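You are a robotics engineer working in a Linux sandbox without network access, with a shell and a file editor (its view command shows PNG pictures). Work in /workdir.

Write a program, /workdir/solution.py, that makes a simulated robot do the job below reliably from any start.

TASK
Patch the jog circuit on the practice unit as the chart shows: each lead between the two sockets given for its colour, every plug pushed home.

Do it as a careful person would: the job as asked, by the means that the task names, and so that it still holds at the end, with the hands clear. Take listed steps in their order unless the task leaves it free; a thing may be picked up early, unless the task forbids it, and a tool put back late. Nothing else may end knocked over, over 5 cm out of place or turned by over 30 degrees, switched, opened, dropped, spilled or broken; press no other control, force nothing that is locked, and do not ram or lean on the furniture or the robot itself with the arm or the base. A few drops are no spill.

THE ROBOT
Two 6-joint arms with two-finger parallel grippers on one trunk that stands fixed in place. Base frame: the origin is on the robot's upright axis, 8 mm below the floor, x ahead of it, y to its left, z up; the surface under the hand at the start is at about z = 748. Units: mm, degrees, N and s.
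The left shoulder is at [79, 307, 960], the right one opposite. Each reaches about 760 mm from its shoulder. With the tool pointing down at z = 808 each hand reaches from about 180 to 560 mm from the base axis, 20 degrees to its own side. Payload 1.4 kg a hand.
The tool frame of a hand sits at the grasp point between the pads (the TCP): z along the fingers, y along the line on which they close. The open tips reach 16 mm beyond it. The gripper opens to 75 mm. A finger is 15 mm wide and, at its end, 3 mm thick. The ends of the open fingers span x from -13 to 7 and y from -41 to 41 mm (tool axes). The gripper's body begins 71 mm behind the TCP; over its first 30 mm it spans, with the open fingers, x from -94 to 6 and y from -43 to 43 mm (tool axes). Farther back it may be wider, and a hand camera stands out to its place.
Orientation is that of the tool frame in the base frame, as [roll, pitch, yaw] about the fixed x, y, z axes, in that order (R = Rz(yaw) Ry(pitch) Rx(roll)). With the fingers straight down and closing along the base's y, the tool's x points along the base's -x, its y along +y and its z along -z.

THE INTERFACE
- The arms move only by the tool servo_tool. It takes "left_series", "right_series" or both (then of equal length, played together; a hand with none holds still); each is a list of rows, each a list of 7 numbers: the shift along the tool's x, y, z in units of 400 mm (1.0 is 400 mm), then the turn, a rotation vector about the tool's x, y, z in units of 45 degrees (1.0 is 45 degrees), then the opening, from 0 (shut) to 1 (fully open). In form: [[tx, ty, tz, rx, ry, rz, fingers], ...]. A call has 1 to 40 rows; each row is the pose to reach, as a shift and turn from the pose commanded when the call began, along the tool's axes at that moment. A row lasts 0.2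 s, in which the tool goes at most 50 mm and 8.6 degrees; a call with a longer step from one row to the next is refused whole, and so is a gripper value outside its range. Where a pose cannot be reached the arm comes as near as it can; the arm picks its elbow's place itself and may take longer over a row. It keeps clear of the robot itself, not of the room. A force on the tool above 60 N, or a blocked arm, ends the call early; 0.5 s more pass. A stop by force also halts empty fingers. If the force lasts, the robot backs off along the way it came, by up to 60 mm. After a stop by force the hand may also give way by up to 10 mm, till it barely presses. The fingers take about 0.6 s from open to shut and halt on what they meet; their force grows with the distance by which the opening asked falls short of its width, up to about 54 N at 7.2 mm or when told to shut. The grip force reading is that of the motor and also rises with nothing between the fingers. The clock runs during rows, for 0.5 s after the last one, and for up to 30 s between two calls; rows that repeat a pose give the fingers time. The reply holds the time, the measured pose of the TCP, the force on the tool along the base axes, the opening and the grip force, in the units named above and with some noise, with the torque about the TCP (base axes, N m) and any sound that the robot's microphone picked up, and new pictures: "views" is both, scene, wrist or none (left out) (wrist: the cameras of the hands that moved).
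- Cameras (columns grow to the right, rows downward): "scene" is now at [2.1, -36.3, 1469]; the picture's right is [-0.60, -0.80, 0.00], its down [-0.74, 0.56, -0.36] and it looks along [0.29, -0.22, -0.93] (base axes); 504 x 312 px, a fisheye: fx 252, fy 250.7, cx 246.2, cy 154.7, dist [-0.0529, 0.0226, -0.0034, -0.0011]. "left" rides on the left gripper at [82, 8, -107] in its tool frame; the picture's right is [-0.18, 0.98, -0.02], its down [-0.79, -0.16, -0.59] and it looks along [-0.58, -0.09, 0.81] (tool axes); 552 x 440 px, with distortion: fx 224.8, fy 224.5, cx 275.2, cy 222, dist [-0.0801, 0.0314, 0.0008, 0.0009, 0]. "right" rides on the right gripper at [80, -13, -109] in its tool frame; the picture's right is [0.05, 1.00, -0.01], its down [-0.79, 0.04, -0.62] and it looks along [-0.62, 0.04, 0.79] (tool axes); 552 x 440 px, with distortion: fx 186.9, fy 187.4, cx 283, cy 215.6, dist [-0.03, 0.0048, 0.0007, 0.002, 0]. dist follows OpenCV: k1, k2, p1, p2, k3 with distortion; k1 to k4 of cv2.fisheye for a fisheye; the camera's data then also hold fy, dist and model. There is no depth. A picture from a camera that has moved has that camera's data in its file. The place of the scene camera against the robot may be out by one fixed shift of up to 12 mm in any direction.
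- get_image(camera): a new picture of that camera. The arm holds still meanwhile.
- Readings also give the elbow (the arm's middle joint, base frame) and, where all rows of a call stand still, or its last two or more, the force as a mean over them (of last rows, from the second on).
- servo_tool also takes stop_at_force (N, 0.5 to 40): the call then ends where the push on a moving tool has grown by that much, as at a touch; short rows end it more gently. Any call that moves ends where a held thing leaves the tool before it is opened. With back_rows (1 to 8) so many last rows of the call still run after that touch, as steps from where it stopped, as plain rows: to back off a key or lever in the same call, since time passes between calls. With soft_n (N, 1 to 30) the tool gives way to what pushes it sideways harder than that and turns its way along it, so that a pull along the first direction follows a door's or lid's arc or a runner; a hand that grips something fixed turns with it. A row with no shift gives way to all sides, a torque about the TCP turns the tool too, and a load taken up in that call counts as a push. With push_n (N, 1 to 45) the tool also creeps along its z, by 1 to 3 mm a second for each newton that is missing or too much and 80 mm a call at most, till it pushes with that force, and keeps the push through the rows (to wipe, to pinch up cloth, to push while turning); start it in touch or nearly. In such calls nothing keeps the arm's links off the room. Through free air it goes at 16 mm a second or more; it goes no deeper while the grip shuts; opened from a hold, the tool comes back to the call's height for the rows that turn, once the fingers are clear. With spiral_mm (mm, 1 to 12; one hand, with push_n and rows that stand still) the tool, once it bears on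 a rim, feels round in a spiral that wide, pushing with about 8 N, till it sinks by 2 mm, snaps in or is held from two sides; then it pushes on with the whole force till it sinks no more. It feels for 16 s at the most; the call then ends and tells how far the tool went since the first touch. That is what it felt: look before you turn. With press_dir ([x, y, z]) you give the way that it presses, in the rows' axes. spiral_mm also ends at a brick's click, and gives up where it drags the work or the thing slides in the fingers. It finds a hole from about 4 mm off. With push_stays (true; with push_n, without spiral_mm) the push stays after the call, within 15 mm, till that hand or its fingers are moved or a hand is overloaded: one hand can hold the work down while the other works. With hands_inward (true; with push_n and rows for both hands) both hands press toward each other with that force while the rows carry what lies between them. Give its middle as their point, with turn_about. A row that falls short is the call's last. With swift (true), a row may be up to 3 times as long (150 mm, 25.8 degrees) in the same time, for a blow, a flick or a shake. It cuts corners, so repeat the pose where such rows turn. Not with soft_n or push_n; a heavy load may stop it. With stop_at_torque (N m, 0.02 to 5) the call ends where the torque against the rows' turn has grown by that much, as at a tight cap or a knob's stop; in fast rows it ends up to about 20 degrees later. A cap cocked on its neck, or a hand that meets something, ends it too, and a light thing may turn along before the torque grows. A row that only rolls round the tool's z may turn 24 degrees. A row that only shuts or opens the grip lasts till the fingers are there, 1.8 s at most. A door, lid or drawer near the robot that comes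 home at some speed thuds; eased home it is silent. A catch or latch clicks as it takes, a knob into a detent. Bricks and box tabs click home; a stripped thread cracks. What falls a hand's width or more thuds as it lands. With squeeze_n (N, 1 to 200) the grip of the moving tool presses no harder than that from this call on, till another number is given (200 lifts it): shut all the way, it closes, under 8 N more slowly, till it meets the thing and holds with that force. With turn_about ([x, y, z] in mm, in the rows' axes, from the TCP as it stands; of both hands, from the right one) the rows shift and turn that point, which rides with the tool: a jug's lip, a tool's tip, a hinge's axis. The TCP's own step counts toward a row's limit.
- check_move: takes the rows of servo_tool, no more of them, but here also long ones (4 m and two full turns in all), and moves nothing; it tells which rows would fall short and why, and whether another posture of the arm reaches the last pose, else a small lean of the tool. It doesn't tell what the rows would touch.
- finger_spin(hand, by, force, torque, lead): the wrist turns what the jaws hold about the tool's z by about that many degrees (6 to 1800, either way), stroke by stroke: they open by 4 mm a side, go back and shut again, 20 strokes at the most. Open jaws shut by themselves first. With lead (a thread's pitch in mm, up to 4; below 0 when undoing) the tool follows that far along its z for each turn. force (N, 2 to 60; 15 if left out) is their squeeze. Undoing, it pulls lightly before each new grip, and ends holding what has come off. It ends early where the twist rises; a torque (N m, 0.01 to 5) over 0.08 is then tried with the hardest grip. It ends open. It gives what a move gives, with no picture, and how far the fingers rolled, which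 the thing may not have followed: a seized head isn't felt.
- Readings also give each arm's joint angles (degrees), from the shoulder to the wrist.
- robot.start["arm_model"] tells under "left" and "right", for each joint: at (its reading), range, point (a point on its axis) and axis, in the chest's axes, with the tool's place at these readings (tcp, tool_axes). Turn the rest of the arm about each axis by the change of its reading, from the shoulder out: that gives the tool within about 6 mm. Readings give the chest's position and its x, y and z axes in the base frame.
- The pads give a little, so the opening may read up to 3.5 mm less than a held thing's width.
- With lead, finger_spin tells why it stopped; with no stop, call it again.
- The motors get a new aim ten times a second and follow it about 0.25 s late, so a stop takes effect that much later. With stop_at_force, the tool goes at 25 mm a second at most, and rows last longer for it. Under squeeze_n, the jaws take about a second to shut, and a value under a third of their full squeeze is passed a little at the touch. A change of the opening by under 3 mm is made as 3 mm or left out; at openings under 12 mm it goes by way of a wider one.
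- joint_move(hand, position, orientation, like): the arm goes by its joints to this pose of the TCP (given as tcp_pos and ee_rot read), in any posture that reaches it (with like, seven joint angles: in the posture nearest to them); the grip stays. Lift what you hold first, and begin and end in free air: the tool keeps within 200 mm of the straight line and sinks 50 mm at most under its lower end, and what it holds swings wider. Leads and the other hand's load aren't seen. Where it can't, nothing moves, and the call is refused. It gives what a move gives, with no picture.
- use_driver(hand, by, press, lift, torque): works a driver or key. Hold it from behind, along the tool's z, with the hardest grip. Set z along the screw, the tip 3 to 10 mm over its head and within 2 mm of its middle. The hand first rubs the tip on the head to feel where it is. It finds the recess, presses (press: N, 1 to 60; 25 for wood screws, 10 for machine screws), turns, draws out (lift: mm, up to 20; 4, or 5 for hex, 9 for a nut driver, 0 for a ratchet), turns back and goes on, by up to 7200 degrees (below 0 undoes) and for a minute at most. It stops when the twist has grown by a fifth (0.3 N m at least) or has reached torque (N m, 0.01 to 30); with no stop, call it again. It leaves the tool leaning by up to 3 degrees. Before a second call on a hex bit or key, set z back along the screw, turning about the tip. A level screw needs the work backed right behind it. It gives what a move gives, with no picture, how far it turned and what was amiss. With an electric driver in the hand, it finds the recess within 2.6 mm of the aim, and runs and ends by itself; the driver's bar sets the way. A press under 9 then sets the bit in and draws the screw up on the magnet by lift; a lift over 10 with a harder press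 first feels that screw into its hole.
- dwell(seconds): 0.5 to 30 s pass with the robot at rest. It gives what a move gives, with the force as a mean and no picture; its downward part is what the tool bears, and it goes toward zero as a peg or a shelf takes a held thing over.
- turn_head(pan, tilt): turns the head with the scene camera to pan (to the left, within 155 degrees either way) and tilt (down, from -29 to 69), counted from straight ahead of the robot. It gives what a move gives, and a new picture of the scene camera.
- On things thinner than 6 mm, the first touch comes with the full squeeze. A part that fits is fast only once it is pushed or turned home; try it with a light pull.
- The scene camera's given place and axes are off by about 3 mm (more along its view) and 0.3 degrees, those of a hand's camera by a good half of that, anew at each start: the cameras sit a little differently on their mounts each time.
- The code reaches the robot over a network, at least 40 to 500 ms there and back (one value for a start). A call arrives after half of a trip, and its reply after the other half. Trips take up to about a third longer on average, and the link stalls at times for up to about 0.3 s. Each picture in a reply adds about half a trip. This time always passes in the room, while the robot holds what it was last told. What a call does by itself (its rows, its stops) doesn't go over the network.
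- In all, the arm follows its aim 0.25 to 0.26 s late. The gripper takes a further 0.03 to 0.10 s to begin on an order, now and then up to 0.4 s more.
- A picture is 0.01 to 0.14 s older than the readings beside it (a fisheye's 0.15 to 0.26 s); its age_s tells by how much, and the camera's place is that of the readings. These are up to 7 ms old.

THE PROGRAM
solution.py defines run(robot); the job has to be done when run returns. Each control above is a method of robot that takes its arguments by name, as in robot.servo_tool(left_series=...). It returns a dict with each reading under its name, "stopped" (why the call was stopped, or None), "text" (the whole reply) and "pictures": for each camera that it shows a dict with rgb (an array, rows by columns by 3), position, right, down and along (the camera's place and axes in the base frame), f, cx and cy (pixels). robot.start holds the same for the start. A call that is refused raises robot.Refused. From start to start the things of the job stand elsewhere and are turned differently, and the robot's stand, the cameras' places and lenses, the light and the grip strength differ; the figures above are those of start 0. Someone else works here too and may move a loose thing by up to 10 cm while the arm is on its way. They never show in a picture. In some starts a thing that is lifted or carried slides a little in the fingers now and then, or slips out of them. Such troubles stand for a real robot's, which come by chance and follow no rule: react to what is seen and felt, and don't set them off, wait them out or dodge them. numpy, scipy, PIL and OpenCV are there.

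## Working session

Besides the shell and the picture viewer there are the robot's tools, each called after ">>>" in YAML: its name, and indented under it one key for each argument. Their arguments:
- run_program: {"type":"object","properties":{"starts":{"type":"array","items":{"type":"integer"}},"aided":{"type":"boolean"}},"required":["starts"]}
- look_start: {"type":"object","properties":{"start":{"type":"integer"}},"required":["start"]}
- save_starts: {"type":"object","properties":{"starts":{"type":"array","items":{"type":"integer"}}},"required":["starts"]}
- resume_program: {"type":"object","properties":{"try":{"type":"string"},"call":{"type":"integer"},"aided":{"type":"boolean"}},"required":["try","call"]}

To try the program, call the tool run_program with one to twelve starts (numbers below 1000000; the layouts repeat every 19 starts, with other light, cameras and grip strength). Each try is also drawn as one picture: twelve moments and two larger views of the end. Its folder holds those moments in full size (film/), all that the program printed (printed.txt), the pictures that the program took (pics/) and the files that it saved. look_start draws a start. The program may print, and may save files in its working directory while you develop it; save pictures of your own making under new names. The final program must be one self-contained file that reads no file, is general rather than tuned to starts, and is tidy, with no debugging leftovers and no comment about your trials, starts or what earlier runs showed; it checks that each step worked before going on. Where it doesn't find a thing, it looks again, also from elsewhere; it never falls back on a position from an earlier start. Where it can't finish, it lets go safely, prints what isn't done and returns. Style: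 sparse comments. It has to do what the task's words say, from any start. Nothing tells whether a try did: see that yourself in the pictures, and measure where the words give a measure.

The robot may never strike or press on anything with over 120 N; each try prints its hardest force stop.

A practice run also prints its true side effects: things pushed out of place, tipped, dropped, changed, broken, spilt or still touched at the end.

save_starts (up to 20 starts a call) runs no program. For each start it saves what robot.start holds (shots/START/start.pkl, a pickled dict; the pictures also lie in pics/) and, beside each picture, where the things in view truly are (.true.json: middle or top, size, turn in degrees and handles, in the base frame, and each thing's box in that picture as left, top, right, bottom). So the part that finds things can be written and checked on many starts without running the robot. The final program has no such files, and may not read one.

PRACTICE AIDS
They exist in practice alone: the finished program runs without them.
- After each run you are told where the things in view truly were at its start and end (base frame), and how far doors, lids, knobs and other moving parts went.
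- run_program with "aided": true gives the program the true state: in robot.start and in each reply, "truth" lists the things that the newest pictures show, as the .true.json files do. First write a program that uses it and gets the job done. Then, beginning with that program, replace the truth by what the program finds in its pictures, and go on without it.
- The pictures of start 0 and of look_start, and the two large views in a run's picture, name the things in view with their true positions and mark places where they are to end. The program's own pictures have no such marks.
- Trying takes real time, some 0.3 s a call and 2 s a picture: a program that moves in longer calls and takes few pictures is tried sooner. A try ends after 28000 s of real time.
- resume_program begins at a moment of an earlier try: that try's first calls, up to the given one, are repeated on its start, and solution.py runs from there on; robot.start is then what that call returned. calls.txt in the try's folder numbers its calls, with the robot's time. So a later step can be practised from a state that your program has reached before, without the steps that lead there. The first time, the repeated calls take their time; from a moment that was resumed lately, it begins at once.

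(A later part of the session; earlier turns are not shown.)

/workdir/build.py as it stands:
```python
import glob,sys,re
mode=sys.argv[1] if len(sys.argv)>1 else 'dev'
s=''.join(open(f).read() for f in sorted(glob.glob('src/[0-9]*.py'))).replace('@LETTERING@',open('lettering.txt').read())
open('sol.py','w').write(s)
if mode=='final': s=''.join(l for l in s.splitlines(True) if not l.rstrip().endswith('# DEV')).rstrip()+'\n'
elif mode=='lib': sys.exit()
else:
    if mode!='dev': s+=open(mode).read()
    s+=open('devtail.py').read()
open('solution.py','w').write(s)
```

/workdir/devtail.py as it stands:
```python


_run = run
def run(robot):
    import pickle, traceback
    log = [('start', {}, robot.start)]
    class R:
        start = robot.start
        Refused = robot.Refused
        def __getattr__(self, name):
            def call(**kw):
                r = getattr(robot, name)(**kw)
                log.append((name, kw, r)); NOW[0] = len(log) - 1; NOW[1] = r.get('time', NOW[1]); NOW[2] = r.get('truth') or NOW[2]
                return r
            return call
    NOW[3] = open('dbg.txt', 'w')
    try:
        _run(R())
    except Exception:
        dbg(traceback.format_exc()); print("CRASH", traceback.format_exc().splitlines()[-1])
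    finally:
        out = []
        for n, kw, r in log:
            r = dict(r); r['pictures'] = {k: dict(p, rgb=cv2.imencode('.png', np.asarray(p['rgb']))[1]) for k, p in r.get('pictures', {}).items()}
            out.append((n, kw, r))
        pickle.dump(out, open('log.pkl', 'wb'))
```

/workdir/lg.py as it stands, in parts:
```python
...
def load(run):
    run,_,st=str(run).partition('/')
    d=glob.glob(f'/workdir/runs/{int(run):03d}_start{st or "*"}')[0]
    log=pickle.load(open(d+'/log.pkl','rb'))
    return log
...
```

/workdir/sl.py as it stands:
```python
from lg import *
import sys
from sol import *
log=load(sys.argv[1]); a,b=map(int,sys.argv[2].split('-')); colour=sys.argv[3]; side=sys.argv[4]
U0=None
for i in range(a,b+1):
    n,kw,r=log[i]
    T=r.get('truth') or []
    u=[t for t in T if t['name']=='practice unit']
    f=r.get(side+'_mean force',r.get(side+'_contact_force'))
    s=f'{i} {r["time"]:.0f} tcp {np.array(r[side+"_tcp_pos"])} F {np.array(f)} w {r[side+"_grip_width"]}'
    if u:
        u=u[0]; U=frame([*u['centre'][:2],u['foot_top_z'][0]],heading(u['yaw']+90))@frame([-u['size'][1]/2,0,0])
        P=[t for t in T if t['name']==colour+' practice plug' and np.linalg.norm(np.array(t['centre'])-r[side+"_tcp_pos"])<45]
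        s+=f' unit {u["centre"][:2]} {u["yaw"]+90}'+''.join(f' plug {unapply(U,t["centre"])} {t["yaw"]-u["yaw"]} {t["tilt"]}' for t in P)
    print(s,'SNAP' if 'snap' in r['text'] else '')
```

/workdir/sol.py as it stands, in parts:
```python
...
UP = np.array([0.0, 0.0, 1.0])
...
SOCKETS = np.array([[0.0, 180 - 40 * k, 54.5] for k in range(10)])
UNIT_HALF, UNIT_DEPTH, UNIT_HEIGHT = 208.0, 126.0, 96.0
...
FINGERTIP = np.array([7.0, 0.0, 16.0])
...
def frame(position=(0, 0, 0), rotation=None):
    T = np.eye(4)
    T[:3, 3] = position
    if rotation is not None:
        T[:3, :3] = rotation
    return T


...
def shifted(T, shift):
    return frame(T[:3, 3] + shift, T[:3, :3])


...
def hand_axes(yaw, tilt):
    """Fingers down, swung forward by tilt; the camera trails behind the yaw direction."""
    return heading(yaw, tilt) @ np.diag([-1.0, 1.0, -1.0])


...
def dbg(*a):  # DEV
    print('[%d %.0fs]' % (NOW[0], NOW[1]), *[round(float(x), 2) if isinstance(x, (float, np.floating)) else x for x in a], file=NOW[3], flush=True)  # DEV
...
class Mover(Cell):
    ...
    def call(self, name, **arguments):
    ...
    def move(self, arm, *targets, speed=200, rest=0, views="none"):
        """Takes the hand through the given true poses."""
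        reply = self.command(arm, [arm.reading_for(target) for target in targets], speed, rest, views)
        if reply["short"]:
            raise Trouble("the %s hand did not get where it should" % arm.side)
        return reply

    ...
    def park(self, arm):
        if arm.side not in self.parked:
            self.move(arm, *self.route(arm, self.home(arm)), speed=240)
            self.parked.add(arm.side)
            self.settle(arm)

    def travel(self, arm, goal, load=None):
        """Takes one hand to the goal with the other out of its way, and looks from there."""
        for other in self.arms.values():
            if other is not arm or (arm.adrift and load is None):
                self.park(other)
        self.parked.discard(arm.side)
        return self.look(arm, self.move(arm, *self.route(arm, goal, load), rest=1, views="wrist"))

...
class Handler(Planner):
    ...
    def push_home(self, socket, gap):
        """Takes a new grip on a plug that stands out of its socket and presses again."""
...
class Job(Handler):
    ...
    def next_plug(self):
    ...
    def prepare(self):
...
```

```bash
cd /workdir; python3 sm.py 14
```

```text
== 014_start0
25 y7 R(31,0,0) @-102,243,83 d-0.78:0,0 |e-2,-1,1,-2,0 0:-0.8 5:4.5 10:8.8 15:12.6* seat1.4 
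45 y8 R(31,-8,0) @-45,224,94 d-0.25:-2,-1 |e-4,-1,1,-3,1 0:-1.8 5:-1.8 10:4.4 15:9.4 19:11.2* seat1.4 
65 b3 R(31,0,0) @-89,-199,-80 d0.39:-2,0 |e-2,-1,-1,-1,0 0:0.9 5:2.7 10:6.8 15:8.6 19:12.6* seat0.8 
84 b1 R(31,0,-14) @-60,-161,-66 d12.23:-8,3 d24.31:-18,2 d35.72:-12,3 <98 the blue plug is not in the fingers> 
102 b1 R(31,0,-27) @-60,-161,-66 d12.79:-2,9 d20.03:-3,5 <112 the blue plug is not in the fingers> 
116 b1 R(31,0,-27) @-60,-160,-66 d12.73:-3,10 d20.31:-3,5 <126 the blue plug is not in the fingers> 
130 b1 R(31,0,-27) @-60,-160,-66 d12.59:-4,10 d20.74:-3,4 d25.23:-2,2 <144 the blue plug is not in the fingers> 
148 b1 R(31,0,-27) @-60,-161,-66 d12.75:-3,10 d20.56:-3,5 d25.41:-2,2 <162 the blue plug is not in the fingers> 
== 014_start16S! 
22 b3 L(14,0,0) @-146,-135,-117 >-95,-20,0 d-3.25:2,2 
39 b3 L(14,0,0) @-107,-159,-110 >-95,-200,0 d-1.85:2,1 
55 y7 L(31,8,-27) @-83,120,78 d0.21:-3,1 d0.64:-3,1 |e-5,-2,3,0,4 0:-4.1 5:-3.8 10:-3.7 15:0.1 19:0.3 -2:0.2 20:0.9 24:0.9 27:1.6 30:1.6 33:3.4 37:3.5 41:63.3 S! S! S! <88 the left hand does not line up with the socket> <89 held thing left tool; comman> <94 NOTE settle [-0.5  0.1 -0.3  0.  -0.1  0.1]> S! 
98 y7 L(31,16,-27) @-134,59,76 d1.9:-5,2 d2.05:-3,1 d1.61:-4,0 S! S! <119 force on tool passed its lim> <119 the left hand did not get where it should> <125 NOTE settle [-0.   0.1  0.2 -0.  -0.   0. ]> 
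131 y7 L(31,16,-14) @-137,69,51 d2.75:-6,1 d3.3:-4,0 d3.01:-4,0 S! <151 force on tool passed its lim> <151 the left hand did not get where it should> <157 NOTE settle [ 0.4 -0.   0.1 -0.   0.   0.2]> 
163 y7 L(26,16,0) @-137,76,47 d3.05:-7,-1 d3.7:-4,-1 d3.58:-2,0 S! S! S! <184 the left hand does not line up with the socket> 
193 y7 L(26,16,0) @-125,81,54 d3.55:-9,0 d3.77:-4,-2 d3.38:-3,-1 S! S! S! <215 the left hand does not line up with the socket> 
== 014_start18<5 right hand out of reach, app> <5 the right hand did not get where it should> <10 right hand out of reach, app> <10 the right hand did not get where it should> <15 right hand out of reach, app> <15 the right hand did not get where it should> <20 right hand out of reach, app> <20 the right hand did not get where it should> <25 right hand out of reach, app> <25 the right hand did not get where it should> <27 NOTE settle [-0.  -0.1 -0.1  0.1 -0.  -0. ]> 
== 014_start3
25 y7 L(31,0,0) @-91,229,95 d-2.0:2,0 |e0,0,-2,0,1 0:2.3 5:3.8 10:7.8 15:9.5 19:10.2 -2:10.2 20:10.5 24:13.0* seat1.1 
49 y8 L(31,-8,0) @-45,212,89 d0.31:-1,0 |e-2,0,0,0,1 0:0.4 5:2.1 10:5.5 15:7.2 19:7.9 -2:7.9 20:8.2 24:10.9 27:12.6* seat1.0 
74 b3 L(31,0,0) @-106,-201,-96 d-0.59:-1,-1 |e0,1,-1,0,0 0:1.9 5:3.4 10:5.0 15:8.0 19:9.3 -2:9.2 20:9.6 24:10.8 27:13.1* seat0.0 
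100 b1 L(31,0,0) @-56,-206,-95 d-1.28:1,0 |e-1,0,0,0,0 0:1.4 5:2.7 10:4.3 15:7.2 19:8.7 -2:8.6 20:9.0 24:9.3 27:9.7 30:11.0 33:13.4* seat0.9 
129 r0 L(14,0,180) @26,275,-164 >-70,240,-60 d-2.32:0,0 
145 r0 L(23,0,27) @-60,234,-122 d-0.88:0,0 |e-3,1,1,0,-1 0:-4.1 5:-4.2 10:-4.0 15:-3.9 19:-4.0 -2:-11.9 |e-4,1,1,0,0 0:-1.9 5:-0.3 10:0.5 15:3.6 19:4.7 -2:4.5 20:5.2 24:5.8 27:6.2 30:7.1 33:45.8 S! seat-0.8 
180 r6 L(31,0,-27) @-128,362,163 d-0.36:0,0 |e-4,1,1,0,1 0:-0.8 5:0.6 10:2.4 15:4.7 19:5.1 <199 NOTE slid> seat-6.4 seat-5.6 
204 r6 L(31,0,0) @-18,-59,0 |e-2,0,1,0,2 0:7.4 5:7.5 10:7.5 15:7.7 <213 NOTE slid> seat-6.6 <216 a red plug doesn't go home> seat-5.6 
217 r6 L(31,0,0) @-18,-59,0 |e-1,1,0,0,3 0:7.6 5:7.7 10:7.8 15:7.8 19:7.6 <227 NOTE slid> seat-6.5 <230 a red plug doesn't go home> seat-5.5 
231 r6 L(31,0,0) @-18,-59,0 |e-1,0,1,0,3 0:7.2 5:7.2 10:7.2 15:7.3 19:7.2 <246 NOTE slid> seat-6.6 <249 a red plug doesn't go home> seat-5.5 
250 r6 L(31,0,0) @-18,-59,0 |e-1,0,1,0,3 0:7.8 5:7.8 10:7.9 15:7.9 19:7.8 <260 NOTE slid> seat-6.3 <263 a red plug doesn't go home> seat-5.5 
264 r6 L(31,0,0) @-18,-59,0 |e1,-1,1,1,3 0:8.5 5:8.5 10:8.6 15:8.6 19:8.4 <274 NOTE slid> seat-6.4 <277 a red plug doesn't go home> 
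```

```bash
cd /workdir; python3 sl.py 14/3 155-178 red left; echo; python3 sl.py 14/3 192-202 red left;  python3 sl.py 14/3 208-215 red left; grep -E "press" runs/014_start3/dbg.txt | sed -n '38,60p' | cut -c1-170
```

```text
155 361 tcp [402.4 297.6 797.8] F [-3.6  0.8  0.6] w 11.8 unit [515.0, 123.0] 0.0 plug [-26. 175.  54.] 0.0 91 
156 363 tcp [403.2 298.6 797. ] F [ 0.  -0.2  1.2] w 11.8 unit [515.0, 123.0] 0.0 plug [-26. 175.  53.] 0.0 91 
157 365 tcp [405.  298.5 794.5] F [-6.1  0.3  1.3] w 11.8 unit [515.0, 123.0] 0.0 plug [-25. 175.  50.] 0.0 89 
158 366 tcp [406.4 298.9 795.7] F [-10.5   0.1  -0.1] w 11.8 unit [515.0, 123.0] 0.0 plug [-25. 175.  50.] 0.0 89 
159 368 tcp [407.6 298.8 796. ] F [-11.3  -0.2  -0.2] w 11.8 unit [515.0, 123.0] 0.0 plug [-25. 175.  50.] 0.0 89 
160 370 tcp [408.7 299.6 796.3] F [-17.6  -0.1   1.8] w 11.8 unit [515.0, 123.0] 0.0 plug [-25. 175.  50.] 0.0 89 
161 372 tcp [409.5 299.8 796.5] F [-17.8  -0.6   1.4] w 11.8 unit [515.0, 123.0] 0.0 plug [-25. 175.  50.] 0.0 89 
162 375 tcp [396.5 312.2 790.8] F [ 1.4 -0.1  0.9] w 11.8 unit [515.0, 123.0] 0.0 plug [-33. 189.  45.] 2.0 88 
163 376 tcp [397.1 307.4 789.7] F [-0.4 -0.2 -3.9] w 11.8 unit [515.0, 123.0] 0.0 plug [-32. 183.  45.] 0.0 91 
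164 377 tcp [396.5 307.6 789.1] F [ 2.9  0.1 -1. ] w 11.8 unit [515.0, 123.0] 0.0 plug [-32. 183.  45.] 0.0 91 
165 379 tcp [402.8 298.8 800.3] F [ 1.   0.1 -1.1] w 11.8 unit [515.0, 123.0] 0.0 plug [-26. 176.  56.] 0.0 91 
166 381 tcp [407.4 299.6 799. ] F [-5.  -0.2  0.1] w 11.8 unit [515.0, 123.0] 0.0 plug [-22. 176.  54.] 0.0 90 
167 383 tcp [410.1 299.6 799.8] F [-6.8  0.  -2.8] w 11.8 unit [515.0, 123.0] 0.0 plug [-21. 176.  54.] 0.0 90 
168 385 tcp [412.1 299.6 800.1] F [-7.9  0.5 -2.9] w 11.8 unit [515.0, 123.0] 0.0 plug [-20. 176.  54.] 0.0 90 
169 387 tcp [415.8 300.3 800. ] F [-10.6  -0.4  -5.6] w 11.8 unit [515.0, 123.0] 0.0 plug [-17. 176.  54.] 0.0 91 
170 389 tcp [417.5 300.4 799.9] F [-12.   -0.3   0.3] w 11.8 unit [515.0, 123.0] 0.0 plug [-15. 176.  54.] 0.0 90 
171 391 tcp [411.9 302.7 796.8] F [ 1.3 -3.9  6.5] w 11.8 unit [515.0, 123.0] 0.0 plug [-15. 176.  54.] 0.0 91 
172 394 tcp [418.  300.4 799.7] F [-17.1  -0.2   2.3] w 11.8 unit [515.0, 123.0] 0.0 plug [-15. 176.  54.] 0.0 90 
173 396 tcp [419.4 300.  800.3] F [-14.8  -0.1   4.2] w 11.8 unit [515.0, 123.0] 0.0 plug [-15. 176.  54.] 0.0 90 
174 398 tcp [421.  300.1 800.1] F [-19.1   0.2   3.5] w 11.8 unit [515.0, 123.0] 0.0 plug [-13. 177.  54.] 0.0 90 
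175 401 tcp [421.8 300.7 800.9] F [-16.4  -0.2   1.1] w 11.8 unit [515.0, 123.0] 0.0 plug [-13. 177.  54.] 0.0 90 
176 404 tcp [455.4 307.2 808.3] F [  3.6   3.5 -19.4] w 12.5 unit [534.0, 126.0] -5.0 plug [-10.6 176.3  58. ] 1.0 86 
177 406 tcp [429.3 301.2 801.6] F [ 7.  -0.3 -7.7] w 11.8 unit [523.0, 122.0] -2.0 plug [-13.2 175.5  55. ] 2.0 87 
178 408 tcp [429.1 301.2 800.9] F [ 2.7 -0.3 -1.2] w 23.7 unit [523.0, 122.0] -2.0 plug [-13.2 176.5  54. ] 1.0 89 

192 444 tcp [408.6  60.6 798.7] F [-3.5  2.7  1.3] w 11.8 unit [523.0, 122.0] -2.0 plug [-27.9 -61.2  53. ] 0.0 91 
193 446 tcp [412.   61.9 798.2] F [-0.9  0.5 -1.2] w 11.8 unit [523.0, 122.0] -2.0 plug [-24. -60.  52.] 0.0 91 
194 447 tcp [410.9  62.1 799.6] F [ 2.3 -1.9 -2. ] w 11.8 unit [523.0, 122.0] -2.0 plug [-25.  -59.1  53. ] 0.0 92 
195 449 tcp [416.2  62.9 799.4] F [-5.5  3.   1.8] w 11.8 unit [523.0, 122.0] -2.0 plug [-21.  -58.9  53. ] 0.0 91 
196 450 tcp [418.8  63.3 799.9] F [-9.8  3.1  1.2] w 11.8 unit [523.0, 122.0] -2.0 plug [-19.  -58.9  53. ] 0.0 91 
197 452 tcp [421.4  63.7 800.5] F [-8.9  0.3  0.4] w 11.8 unit [523.0, 122.0] -2.0 plug [-17.  -58.8  54. ] 0.0 91 
198 454 tcp [426.1  63.5 801.1] F [-12.3   1.3  -2.4] w 11.8 unit [525.0, 122.0] -1.0 plug [-17.  -58.4  54. ] -1.0 91 
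199 456 tcp [432.   62.8 800.4] F [-11.3  -0.3   0.8] w 11.8 unit [529.0, 123.0] 0.0 plug [-16. -59.  53.] -2.0 92 
200 457 tcp [426.7  59.3 799.7] F [ 2.9 -0.5 -6. ] w 11.8 unit [529.0, 123.0] 0.0 plug [-16. -59.  53.] -2.0 93 
201 459 tcp [414.1  61.9 799.9] F [ 11.7  -3.4 -11.1] w 11.8 unit [520.0, 124.0] -3.0 plug [-15.  -60.1  53. ] 2.0 93 
202 461 tcp [414.1  62.1 799.1] F [ 1.7 -0.6 -1.7] w 23.7 unit [520.0, 124.0] -3.0 plug [-16.  -60.2  53. ] 2.0 93 
208 473 tcp [418.5  67.  800.1] F [-0.7 -0.5  2.1] w 25.9 unit [520.0, 124.0] -3.0 plug [-16.  -60.2  53. ] 2.0 93 
209 475 tcp [418.2  66.8 799.7] F [-0.3 -0.1  1.8] w 11.8 unit [520.0, 124.0] -3.0 plug [-15.  -59.1  53. ] 0.0 93 
210 476 tcp [418.7  67.1 799.8] F [-5.5  2.5  2.8] w 11.8 unit [520.0, 124.0] -3.0 plug [-15.  -59.1  53. ] 0.0 92 
211 478 tcp [420.1  67.8 799.5] F [-9.5  1.4  7.9] w 11.8 unit [520.0, 124.0] -3.0 plug [-15.  -59.1  53. ] 0.0 92 
212 479 tcp [421.3  68.2 800.1] F [-13.9   0.3   8.6] w 11.8 unit [520.0, 124.0] -3.0 plug [-15.  -59.1  53. ] 0.0 92 
213 481 tcp [427.4  66.  801.1] F [-14.    3.1  -0.9] w 11.8 unit [524.0, 124.0] -2.0 plug [-15.  -58.7  53. ] -1.0 93 
214 483 tcp [422.9  63.5 799.7] F [ 3.4 -1.3  0.1] w 11.8 unit [524.0, 124.0] -2.0 plug [-15.  -59.7  53. ] -1.0 94 
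215 484 tcp [421.4  65.  799.7] F [ 3.3 -1.9 -1.7] w 23.7 unit [524.0, 124.0] -2.0 plug [-15.  -59.7  53. ] -1.0 94 
[157 365s] press 0 -4.12 [ 1.5  0.2 -2.4] [-0.1  1.8  0. ] True 0.32 0 [ 6.1 -0.5 -1.3] False err [-3  1  1  0 -1]
[158 366s] press 5 -4.22 [ 1.4  0.2 -1.8] [-0.1  2.1  0. ] True 0.7 5 [10.5 -0.3  0.1] False err [-4  1  2  0 -1]
[159 368s] press 10 -3.98 [ 1.6  0.2 -1.8] [-0.1  2.3  0. ] True 0.55 10 [11.3 -0.1  0.2] False err [-3  1  1  0 -1]
[160 370s] press 15 -3.89 [ 1.7  0.4 -1.9] [-0.1  2.4  0.4] True 0.44 15 [17.6 -0.3 -1.8] False err [-3  1  1  0 -1]
[161 372s] press 19 -3.98 [ 1.7  0.5 -1.9] [0.2 2.5 0.3] True 0.43 19 [17.8  0.2 -1.4] False err [-3  1  1  0 -1]
[162 375s] press -2 -11.92 [-6.3 12.7 -6.2] [-3.3  3.7  0.1] True 0.19 -2 [-1.4  0.2 -0.9] False err [-4  1  2  0 -2]
[166 381s] press 0 -1.93 [ 4.3  0.2 -1.1] [-0.1  1.4  0. ] True 0.3 0 [ 5.   0.1 -0.1] False err [-4  1  1  0  0]
[167 383s] press 5 -0.35 [ 5.9  0.2 -1.3] [-0.1  1.2  0. ] True 0.27 5 [ 6.8 -0.2  2.8] False err [-4  1  1  0  0]
[168 385s] press 10 0.51 [ 6.7  0.2 -1.4] [-0.1  1.1  0. ] True 0.29 10 [ 7.9 -0.6  2.9] False err [-4  1  1  0  0]
[169 387s] press 15 3.61 [ 9.8  0.3 -1.8] [-0.1  0.6  0.1] True -0.26 15 [10.6  0.2  5.6] False err [-3  1  1  0  1]
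[170 389s] press 19 4.72 [10.9  0.5 -1.6] [-0.   1.1  0.2] True -0.55 19 [12.   0.  -0.3] False err [-4  1  1  0  0]
[171 391s] press -2 4.46 [10.7  0.4 -1.9] [-0.2  0.6  0.1] True -1.19 -2 [-1.2  4.  -6.5] False err [-5  1  1  0  1]
[172 394s] press 20 5.18 [11.4  0.5 -1.6] [-0.1  1.1  0.3] True -0.74 20 [17.1 -0.1 -2.3] False err [-4  1  1  0  0]
[173 396s] press 24 5.78 [12.   0.4 -1.6] [-0.1  1.3  0.3] True -0.84 24 [14.8 -0.2 -4.2] False err [-3  1  1  0  0]
[174 398s] press 27 6.18 [12.4  0.3 -1.5] [-0.1  1.1  0.1] True -0.1 26 [19.1 -0.6 -3.5] False err [-5  0  1  0  0]
[175 401s] press 30 7.06 [13.3  0.3 -1.4] [-0.   1.1 -0. ] True -0.19 26 [16.4 -0.1 -1.1] False err [-4  0  1  0  0]
[176 404s] press 33 45.82 [52.   8.   6.7] [-1.7 -7.4  2.5] False -5.73 26 [-3.6 -3.4 19.4] False err [34  8  9 -3 -4]
[195 449s] press 0 -0.8 [4.6 0.1 0.2] [-0.2  0.3  0.2] True 0.64 0 [ 5.5 -3.  -1.8] False err [-4  1  1  0  1]
[196 450s] press 5 0.61 [6.  0.1 0.3] [-0.4  0.5  0.2] True 0.68 5 [ 9.8 -3.1 -1.2] False err [-4  1  1  0  1]
[197 452s] press 10 2.41 [7.8 0.2 0.3] [-0.2  0.3 -0. ] True 0.34 10 [ 8.9 -0.3 -0.4] False err [-5  1  0  0  1]
[198 454s] press 15 4.72 [10.1  0.4  0.3] [ 0.2  0.1 -0.1] True 1.58 15 [12.3 -1.3  2.4] False err [-2  0  0  1  1]
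[199 456s] press 19 5.1 [10.5  1.2 -0.2] [ 1.  -0.5  0.5] True 6.2 19 [11.3  0.3 -0.8] False err [-3  1  0  1  2]
[210 476s] press 0 7.44 [ 0.1 -0.1  0.2] [-0.   0.4  0.1] True 0.38 0 [ 5.6 -2.4 -2.8] False err [-2  0  1  0  2]
```

```bash
cd /workdir; python3 lg.py 14/3 4 153 156 160 165 173 174 177 194 199 202 203 213
```

```text
(no output)
```

View /workdir/v/m.png

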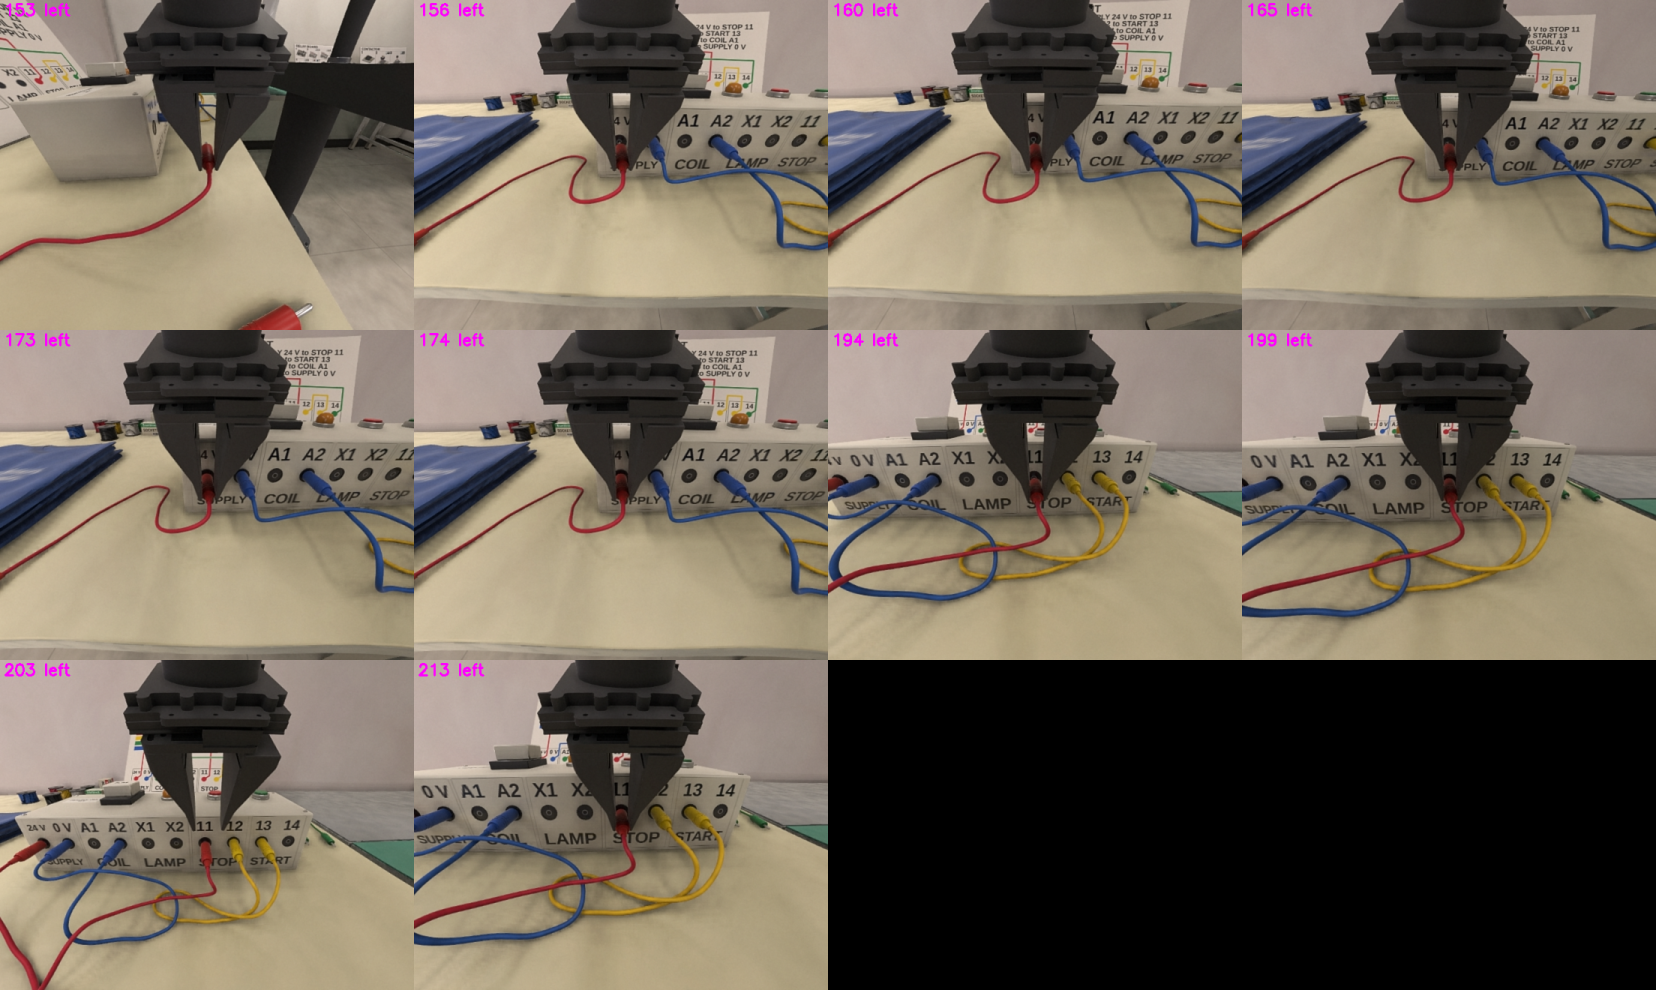

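```bash
cd /workdir; cat > e7.py <<'E'

def run(robot):
    j=Job(robot); j.prepare(); j.next_plug()
    k=list(j.filled)[0]
    j.push_home(k,0); j.dip=0.22
    arm=[a for a in j.arms.values() if a.side not in j.parked][0]
    top=frame([20,SOCKETS[k,1]*j.scale*0.5,UNIT_HEIGHT*j.scale],hand_axes(0,15))@frame(-FINGERTIP)
    arm.opening=10
    j.travel(arm,shifted(top,30*UP))
    for d in (5,0,-3,-6,-9):
        j.move(arm,shifted(top,d*UP),speed=40,rest=2); dbg('NOTE touch',d,arm.force)
    j.move(arm,shifted(top,40*UP))
    j.push_home(k,0); j.dip=0.22
    j.park(arm); j.call('dwell',seconds=30)
    j.push_home(k,0)
    j.park(arm)
E
python3 build.py e7.py
```

```text
(no output)
```

>>> run_program:
  starts: [3,11]
  aided: true

```text
start 3: the program ran to its end; ended at 292 s after 111 calls; force stops 0; side effects: none; picture: runs/015_start3/film.png
truly, at the start (base frame, mm): red practice lead middle [589.0, 452.0, 735.0]; red practice plug middle [470.0, 396.0, 739.0], turned 106.0 degrees; red practice plug middle [456.0, 444.0, 739.0], turned 106.0 degrees; yellow practice lead middle [397.0, 232.0, 735.0]; yellow practice plug middle [361.0, 360.0, 739.0], turned 5.0 degrees; yellow practice plug middle [411.0, 364.0, 739.0], turned 5.0 degrees; green practice lead middle [650.0, -199.0, 735.0]; green practice plug middle [530.0, -142.0, 739.0], turned -104.0 degrees; green practice plug middle [517.0, -191.0, 739.0], turned -104.0 degrees; blue practice lead middle [384.0, 41.0, 735.0]; blue practice plug middle [345.0, -86.0, 739.0], turned -6.0 degrees; blue practice plug middle [395.0, -91.0, 739.0], turned -6.0 degrees; red coil middle [206.0, -489.0, 758.0], turned -177.0 degrees; practice unit middle [515.0, 123.0, 794.0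], turned -90.0 degrees; practice stop button middle [530.0, 44.0, 836.0], slid to -0.0 (shut 0.0, open 3.0); practice start button middle [530.0, -34.0, 836.0], slid to -0.0 (shut 0.0, open 3.0)
truly, at the end (base frame, mm): red practice lead middle [589.0, 452.0, 735.0]; yellow practice lead middle [443.0, 130.0, 744.0]; yellow practice plug middle [487.0, 28.0, 788.0], turned -85.0 degrees; green practice lead middle [650.0, -199.0, 735.0]; green practice plug middle [530.0, -142.0, 739.0], turned -104.0 degrees; green practice plug middle [517.0, -191.0, 739.0], turned -104.0 degrees; blue practice lead middle [384.0, 41.0, 735.0]; blue practice plug middle [345.0, -86.0, 739.0], turned -6.0 degrees; blue practice plug middle [395.0, -91.0, 739.0], turned -6.0 degrees; red coil middle [206.0, -489.0, 758.0], turned -177.0 degrees; folded blue work t-shirt middle [554.0, 650.0, 761.0], turned -91.0 degrees; folded blue work t-shirt middle [561.0, 641.0, 741.0], turned -94.0 degrees
truly, parts that move: practice stop button slides from 0 (shut) to 3 (open) mm: -0 at the start, -0 to -0 on the way, -0 at the end; practice start button slides from 0 (shut) to 3 (open) mm: -0 at the start, -0 to -0 on the way, -0 at the end

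start 11: the program ran to its end; ended at 295 s after 110 calls; force stops 0; side effects: none; picture: runs/015_start11/film.png
truly, at the start (base frame, mm): red practice lead middle [599.0, 376.0, 737.0]; red practice plug middle [476.0, 330.0, 741.0], turned 100.0 degrees; red practice plug middle [468.0, 380.0, 741.0], turned 100.0 degrees; yellow practice lead middle [388.0, 191.0, 738.0]; yellow practice plug middle [361.0, 321.0, 741.0], turned 0.0 degrees; yellow practice plug middle [412.0, 319.0, 741.0], turned 1.0 degrees; green practice lead middle [604.0, -254.0, 737.0]; green practice plug middle [484.0, -202.0, 741.0], turned -102.0 degrees; green practice plug middle [473.0, -251.0, 741.0], turned -102.0 degrees; blue practice lead middle [382.0, 63.0, 738.0]; blue practice plug middle [363.0, -69.0, 741.0], turned 5.0 degrees; blue practice plug middle [414.0, -62.0, 741.0], turned 1.0 degrees; practice start button middle [527.0, -85.0, 833.0], slid to -0.0 (shut 0.0, open 3.0); practice stop button middle [534.0, -11.0, 833.0], slid to -0.0 (shut 0.0, open 3.0); practice unit middle [527.0, 65.0, 793.0], turned -96.0 degrees
truly, at the end (base frame, mm): red practice lead middle [599.0, 376.0, 737.0]; red practice plug middle [476.0, 330.0, 741.0], turned 100.0 degrees; red practice plug middle [468.0, 380.0, 741.0], turned 100.0 degrees; yellow practice lead middle [388.0, 191.0, 738.0]; green practice lead middle [604.0, -254.0, 737.0]; green practice plug middle [484.0, -202.0, 741.0], turned -102.0 degrees; green practice plug middle [473.0, -251.0, 741.0], turned -102.0 degrees; blue practice lead middle [392.0, 113.0, 749.0]; blue practice plug middle [481.0, 130.0, 785.0], turned 82.0 degrees; blue practice plug middle [410.0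, -43.0, 741.0], turned 7.0 degrees; red coil middle [227.0, -560.0, 761.0], turned -176.0 degrees; folded blue work t-shirt middle [538.0, 591.0, 764.0], turned -88.0 degrees; folded blue work t-shirt middle [546.0, 583.0, 744.0], turned -91.0 degrees
truly, parts that move: practice start button slides from 0 (shut) to 3 (open) mm: -0 at the start, -0 to -0 on the way, -0 at the end; practice stop button slides from 0 (shut) to 3 (open) mm: -0 at the start, -0 to -0 on the way, -0 at the end
```

```bash
cd /workdir; python3 sm.py 15
```

```text
== 015_start11
21 b3 L(31,0,0) @-92,-142,-79 d-1.53:1,1 |e0,1,-1,1,0 0:0.9 5:3.9 10:8.2 15:13.4* seat1.2 
41 b3 L(31,0,0) @-17,56,0 |e0,1,-1,0,0 0:12.7 5:12.8 10:12.9 15:12.9 19:12.9 -2:12.8 20:12.9 24:13.0 27:13.0 30:13.0 33:13.1 <61 arm was blocked; commanded p> 37:13.1 seat0.9 <66 NOTE settle [-0.2 -0.  -0.4  0.1  0.2 -0. ]> <68 NOTE touch 5 [-0.7 -0.5  1.8]> <69 NOTE touch 0 [-0.7  0.4  1.7]> <70 NOTE touch -3 [ 2.5 -1.4  4.9]> <71 NOTE touch -6 [ 5.4 -2.8  9.1]> <72 NOTE touch -9 [ 3.6 -1.9 12.9]> 
73 b3 L(31,0,0) @-17,56,0 |e0,1,0,0,0 0:12.6 5:12.6 10:12.8 15:12.8 19:12.8 -2:12.8 20:12.7 24:12.6 <86 NOTE slid> seat0.5 
91 b3 L(31,0,0) @-17,56,0 |e0,0,-1,0,1 0:12.6 5:12.7 10:12.8 15:12.8 19:12.9 -2:12.7 20:12.8 24:12.7 27:12.5 <106 NOTE slid> seat0.2 
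== 015_start3
25 y7 L(31,0,0) @-91,229,95 d-1.54:1,0 |e0,0,-1,1,0 0:1.9 5:3.6 10:7.0 15:8.8 19:9.5 -2:9.5 20:9.9 24:12.5 27:14.1* seat1.7 
49 y7 L(31,0,0) @-18,-98,0 |e-1,0,-1,0,0 0:13.1 5:13.1 10:13.2 15:13.2 19:13.2 -2:13.2 20:13.2 24:13.3 27:13.3 30:13.3 33:13.4 37:13.4 41:67.8 S! seat2.9 <75 NOTE touch 5 [-0.8  0.2  1. ]> <76 NOTE touch 0 [ 0.1 -0.4  2.2]> <77 NOTE touch -3 [ 0.4 -0.3  7.1]> <78 NOTE touch -6 [ 0.3 -0.2  9.6]> <79 NOTE touch -9 [-1.4 -0.3 12.7]> 
80 y7 L(31,0,0) @-18,-98,0 S! |e0,0,-4,0,-3 0:13.5 5:13.6 10:13.6 15:13.6 19:13.5 <90 NOTE slid> seat1.4 
95 y7 L(31,0,0) @-18,-98,0 |e-1,-1,-5,1,-1 0:12.8 5:12.8 10:12.9 15:12.8 <107 NOTE slid> seat1.2 
```

```bash
cd /workdir; python3 sl.py 15/3 62-72 yellow left; python3 sl.py 15/3 86-91 yellow left;  python3 sl.py 15/3 104-108 yellow left; echo; python3 sl.py 15/11 57-61 blue left; python3 sl.py 15/11 81-87 blue left; python3 sl.py 15/11 103-107 blue left; python3 - <<'E'
from lg import *
log=load('15/3')
for i in (60,69,72,86,104):
    print([t for t in log[i][2].get('truth') or [] if t['name']=='practice unit'])
E
```

```text
62 163 tcp [425.8  22.7 801.2] F [-15.1  -4.    5.6] w 11.8 unit [515.0, 123.0] 0.0 plug [-10. -98.  54.] 0.0 89 
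63 165 tcp [420.8  21.1 800.1] F [ 3.1 -4.9 -1.7] w 11.8 unit [515.0, 123.0] 0.0 plug [-10. -98.  54.] 0.0 90 
64 168 tcp [426.2  22.2 802.1] F [-17.6  -1.7   2.9] w 11.8 unit [515.0, 123.0] 0.0 plug [-10. -98.  54.] 0.0 89 
65 170 tcp [427.2  22.4 802.5] F [-25.2   3.5   2.8] w 11.8 unit [515.0, 123.0] 0.0 plug [-10. -98.  54.] 0.0 89 
66 172 tcp [427.5  23.5 801.7] F [-24.1  -2.    5.8] w 11.8 unit [515.0, 123.0] 0.0 plug [-10. -98.  54.] 0.0 89 
67 174 tcp [428.4  23.8 802.4] F [-24.8  -3.7   6.8] w 11.8 unit [515.0, 123.0] 0.0 plug [-10. -98.  54.] 0.0 89 
68 176 tcp [429.6  22.3 803. ] F [-29.8   5.3   0.4] w 11.8 unit [515.0, 123.0] 0.0 plug [ -9. -99.  54.] 0.0 89 
69 178 tcp [430.2  24.6 801.3] F [-26.7  -6.8  11.6] w 11.8 unit [515.0, 123.0] 0.0 plug [ -9. -99.  54.] 0.0 89 
70 180 tcp [474.8  16.  814.2] F [  3.8  -3.9 -21. ] w 12.2 unit [556.0, 128.0] 7.0 plug [-10.3 -96.9  60. ] -2.0 86 
71 183 tcp [445.1  20.  806.2] F [13.6 -0.7 -8.7] w 11.8 unit [542.0, 130.0] 2.0 plug [-10.4 -97.5  58. ] 0.0 86 
72 184 tcp [423.2  20.5 797.4] F [ 3.2 -0.4 -4.4] w 24.0 unit [542.0, 130.0] 2.0 
86 208 tcp [452.4  25.1 803.2] F [-2.  -1.1  2.7] w 11.8 unit [542.0, 130.0] 2.0 plug [-10.4 -97.5  57. ] 0.0 87 
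87 210 tcp [453.7  26.2 803.4] F [-11.6   3.1   3.4] w 11.8 unit [542.0, 130.0] 2.0 plug [-10.4 -97.5  57. ] 0.0 87 
88 212 tcp [455.1  26.7 803.8] F [-15.7   3.1   4.8] w 11.8 unit [542.0, 130.0] 2.0 plug [-10.4 -97.5  57. ] 0.0 87 
89 214 tcp [459.9  27.7 804.1] F [-12.   -3.5   2.1] w 11.8 unit [543.0, 131.0] 3.0 plug [ -9.2 -98.4  57. ] -1.0 88 
90 216 tcp [465.3  26.9 804.6] F [-12.   -3.   -1.2] w 11.8 unit [546.0, 132.0] 5.0 plug [ -9.7 -97.1  57. ] -2.0 88 
91 217 tcp [458.8  22.3 802.9] F [ 1.5 -0.7 -0.1] w 11.8 unit [546.0, 132.0] 5.0 plug [-10.7 -97.   57. ] -2.0 89 
104 276 tcp [460.2  23.  802.6] F [-5.5  3.   1.8] w 11.8 unit [546.0, 132.0] 5.0 plug [-10.7 -97.   57. ] -1.0 89 
105 278 tcp [461.3  23.9 802.9] F [-4.1 -2.8  4.6] w 11.8 unit [546.0, 132.0] 5.0 plug [-10.7 -97.   57. ] -1.0 89 
106 279 tcp [462.5  24.7 803.2] F [-7.4 -4.1  4.1] w 11.8 unit [546.0, 132.0] 5.0 plug [-10.7 -97.   57. ] -1.0 89 
107 281 tcp [468.2  24.  803.8] F [-16.2   3.2   1.1] w 11.8 unit [548.0, 133.0] 6.0 plug [ -9.6 -98.   57. ] -1.0 89 
108 283 tcp [462.6  20.5 802.6] F [-3.   4.1  0.4] w 11.8 unit [548.0, 133.0] 6.0 plug [ -9.6 -98.   57. ] -1.0 90 

57 147 tcp [453.6 129.8 796.1] F [-15.7   0.2   3. ] w 11.2 unit [527.0, 65.0] -6.0 plug [-8.6 55.3 51. ] 180.0 89 
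58 149 tcp [454.5 129.1 796.2] F [-31.1   8.3   4.2] w 11.2 unit [527.0, 65.0] -6.0 plug [-8.6 55.3 51. ] 180.0 89 
59 151 tcp [454.9 130.2 796.6] F [-27.2   3.1   5.5] w 11.2 unit [527.0, 65.0] -6.0 plug [-9.6 55.2 51. ] 180.0 88 
60 153 tcp [454.8 130.1 796.3] F [-30.8   4.7   6.3] w 11.2 unit [527.0, 65.0] -6.0 plug [-9.6 55.2 51. ] 180.0 88 
61 155 tcp [449.  129.9 794.9] F [-2.2 -0.5 -1. ] w 11.2 unit [527.0, 65.0] -6.0 plug [-9.6 55.2 51. ] 180.0 88 
81 195 tcp [451.  130.1 795. ] F [-14.    1.7   3.1] w 11.2 unit [527.0, 65.0] -6.0 plug [-8.6 55.3 51. ] 180.0 90 
82 197 tcp [451.8 129.7 795.7] F [-14.3   2.7   3.2] w 11.2 unit [527.0, 65.0] -6.0 plug [-8.6 55.3 51. ] 180.0 90 
83 199 tcp [453.4 130.1 795.7] F [-14.9   0.9   5.3] w 11.2 unit [528.0, 65.0] -6.0 plug [-9.6 55.2 51. ] 180.0 90 
84 202 tcp [449.2 131.7 793.5] F [-2.7 -4.1  6.2] w 11.2 unit [528.0, 65.0] -6.0 plug [-9.6 55.2 51. ] 180.0 90 
85 205 tcp [456.8 130.3 796.4] F [-9.5  0.1  0.2] w 11.2 unit [530.0, 65.0] -7.0 plug [-8.7 55.2 51. ] 181.0 90 
86 207 tcp [459.1 130.1 796.3] F [-11.    0.5  -0.1] w 11.2 unit [532.0, 64.0] -7.0 plug [-9.8 56.1 50. ] 180.0 91 
87 209 tcp [452.9 128.  793.5] F [ 2.5  0.5 -0.1] w 11.2 unit [532.0, 64.0] -7.0 plug [-9.8 56.1 50. ] 181.0 92 
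103 276 tcp [455.  133.7 792. ] F [ 3.2 -6.7  1. ] w 11.2 unit [532.0, 64.0] -7.0 plug [-8.9 56.2 50. ] 179.0 91 
104 279 tcp [460.8 131.6 795. ] F [-17.1   3.6  -1.2] w 11.2 unit [533.0, 64.0] -8.0 plug [-10.  56.  50.] 180.0 91 
105 281 tcp [463.3 132.4 794.5] F [-20.2   3.2   3. ] w 11.2 unit [535.0, 64.0] -8.0 plug [-10.  56.  50.] 180.0 91 
106 283 tcp [468.5 133.  794.4] F [-20.3   5.4  -0.6] w 11.2 unit [539.0, 65.0] -9.0 plug [-9.  55.1 50. ] 181.0 92 
107 286 tcp [461.8 130.  792. ] F [10.3 -0.6 -0.5] w 11.2 unit [539.0, 65.0] -9.0 plug [-9.  55.1 50. ] 181.0 92 
[{'name': 'practice unit', 'centre': [515.0, 123.0, 794.0], 'size': [409.0, 124.0, 124.0], 'yaw': -90.0, 'tilt': 0, 'foot_top_z': [732.0, 856.0]}]
[{'name': 'practice unit', 'centre': [515.0, 123.0, 794.0], 'size': [409.0, 124.0, 124.0], 'yaw': -90.0, 'tilt': 0, 'foot_top_z': [732.0, 856.0]}]
[{'name': 'practice unit', 'centre': [542.0, 130.0, 796.0], 'size': [409.0, 124.0, 124.0], 'yaw': -88.0, 'tilt': 1, 'foot_top_z': [732.0, 859.0]}]
[{'name': 'practice unit', 'centre': [542.0, 130.0, 796.0], 'size': [409.0, 124.0, 124.0], 'yaw': -88.0, 'tilt': 1, 'foot_top_z': [732.0, 859.0]}]
[{'name': 'practice unit', 'centre': [546.0, 132.0, 796.0], 'size': [409.0, 124.0, 124.0], 'yaw': -85.0, 'tilt': 1, 'foot_top_z': [732.0, 859.0]}]
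```

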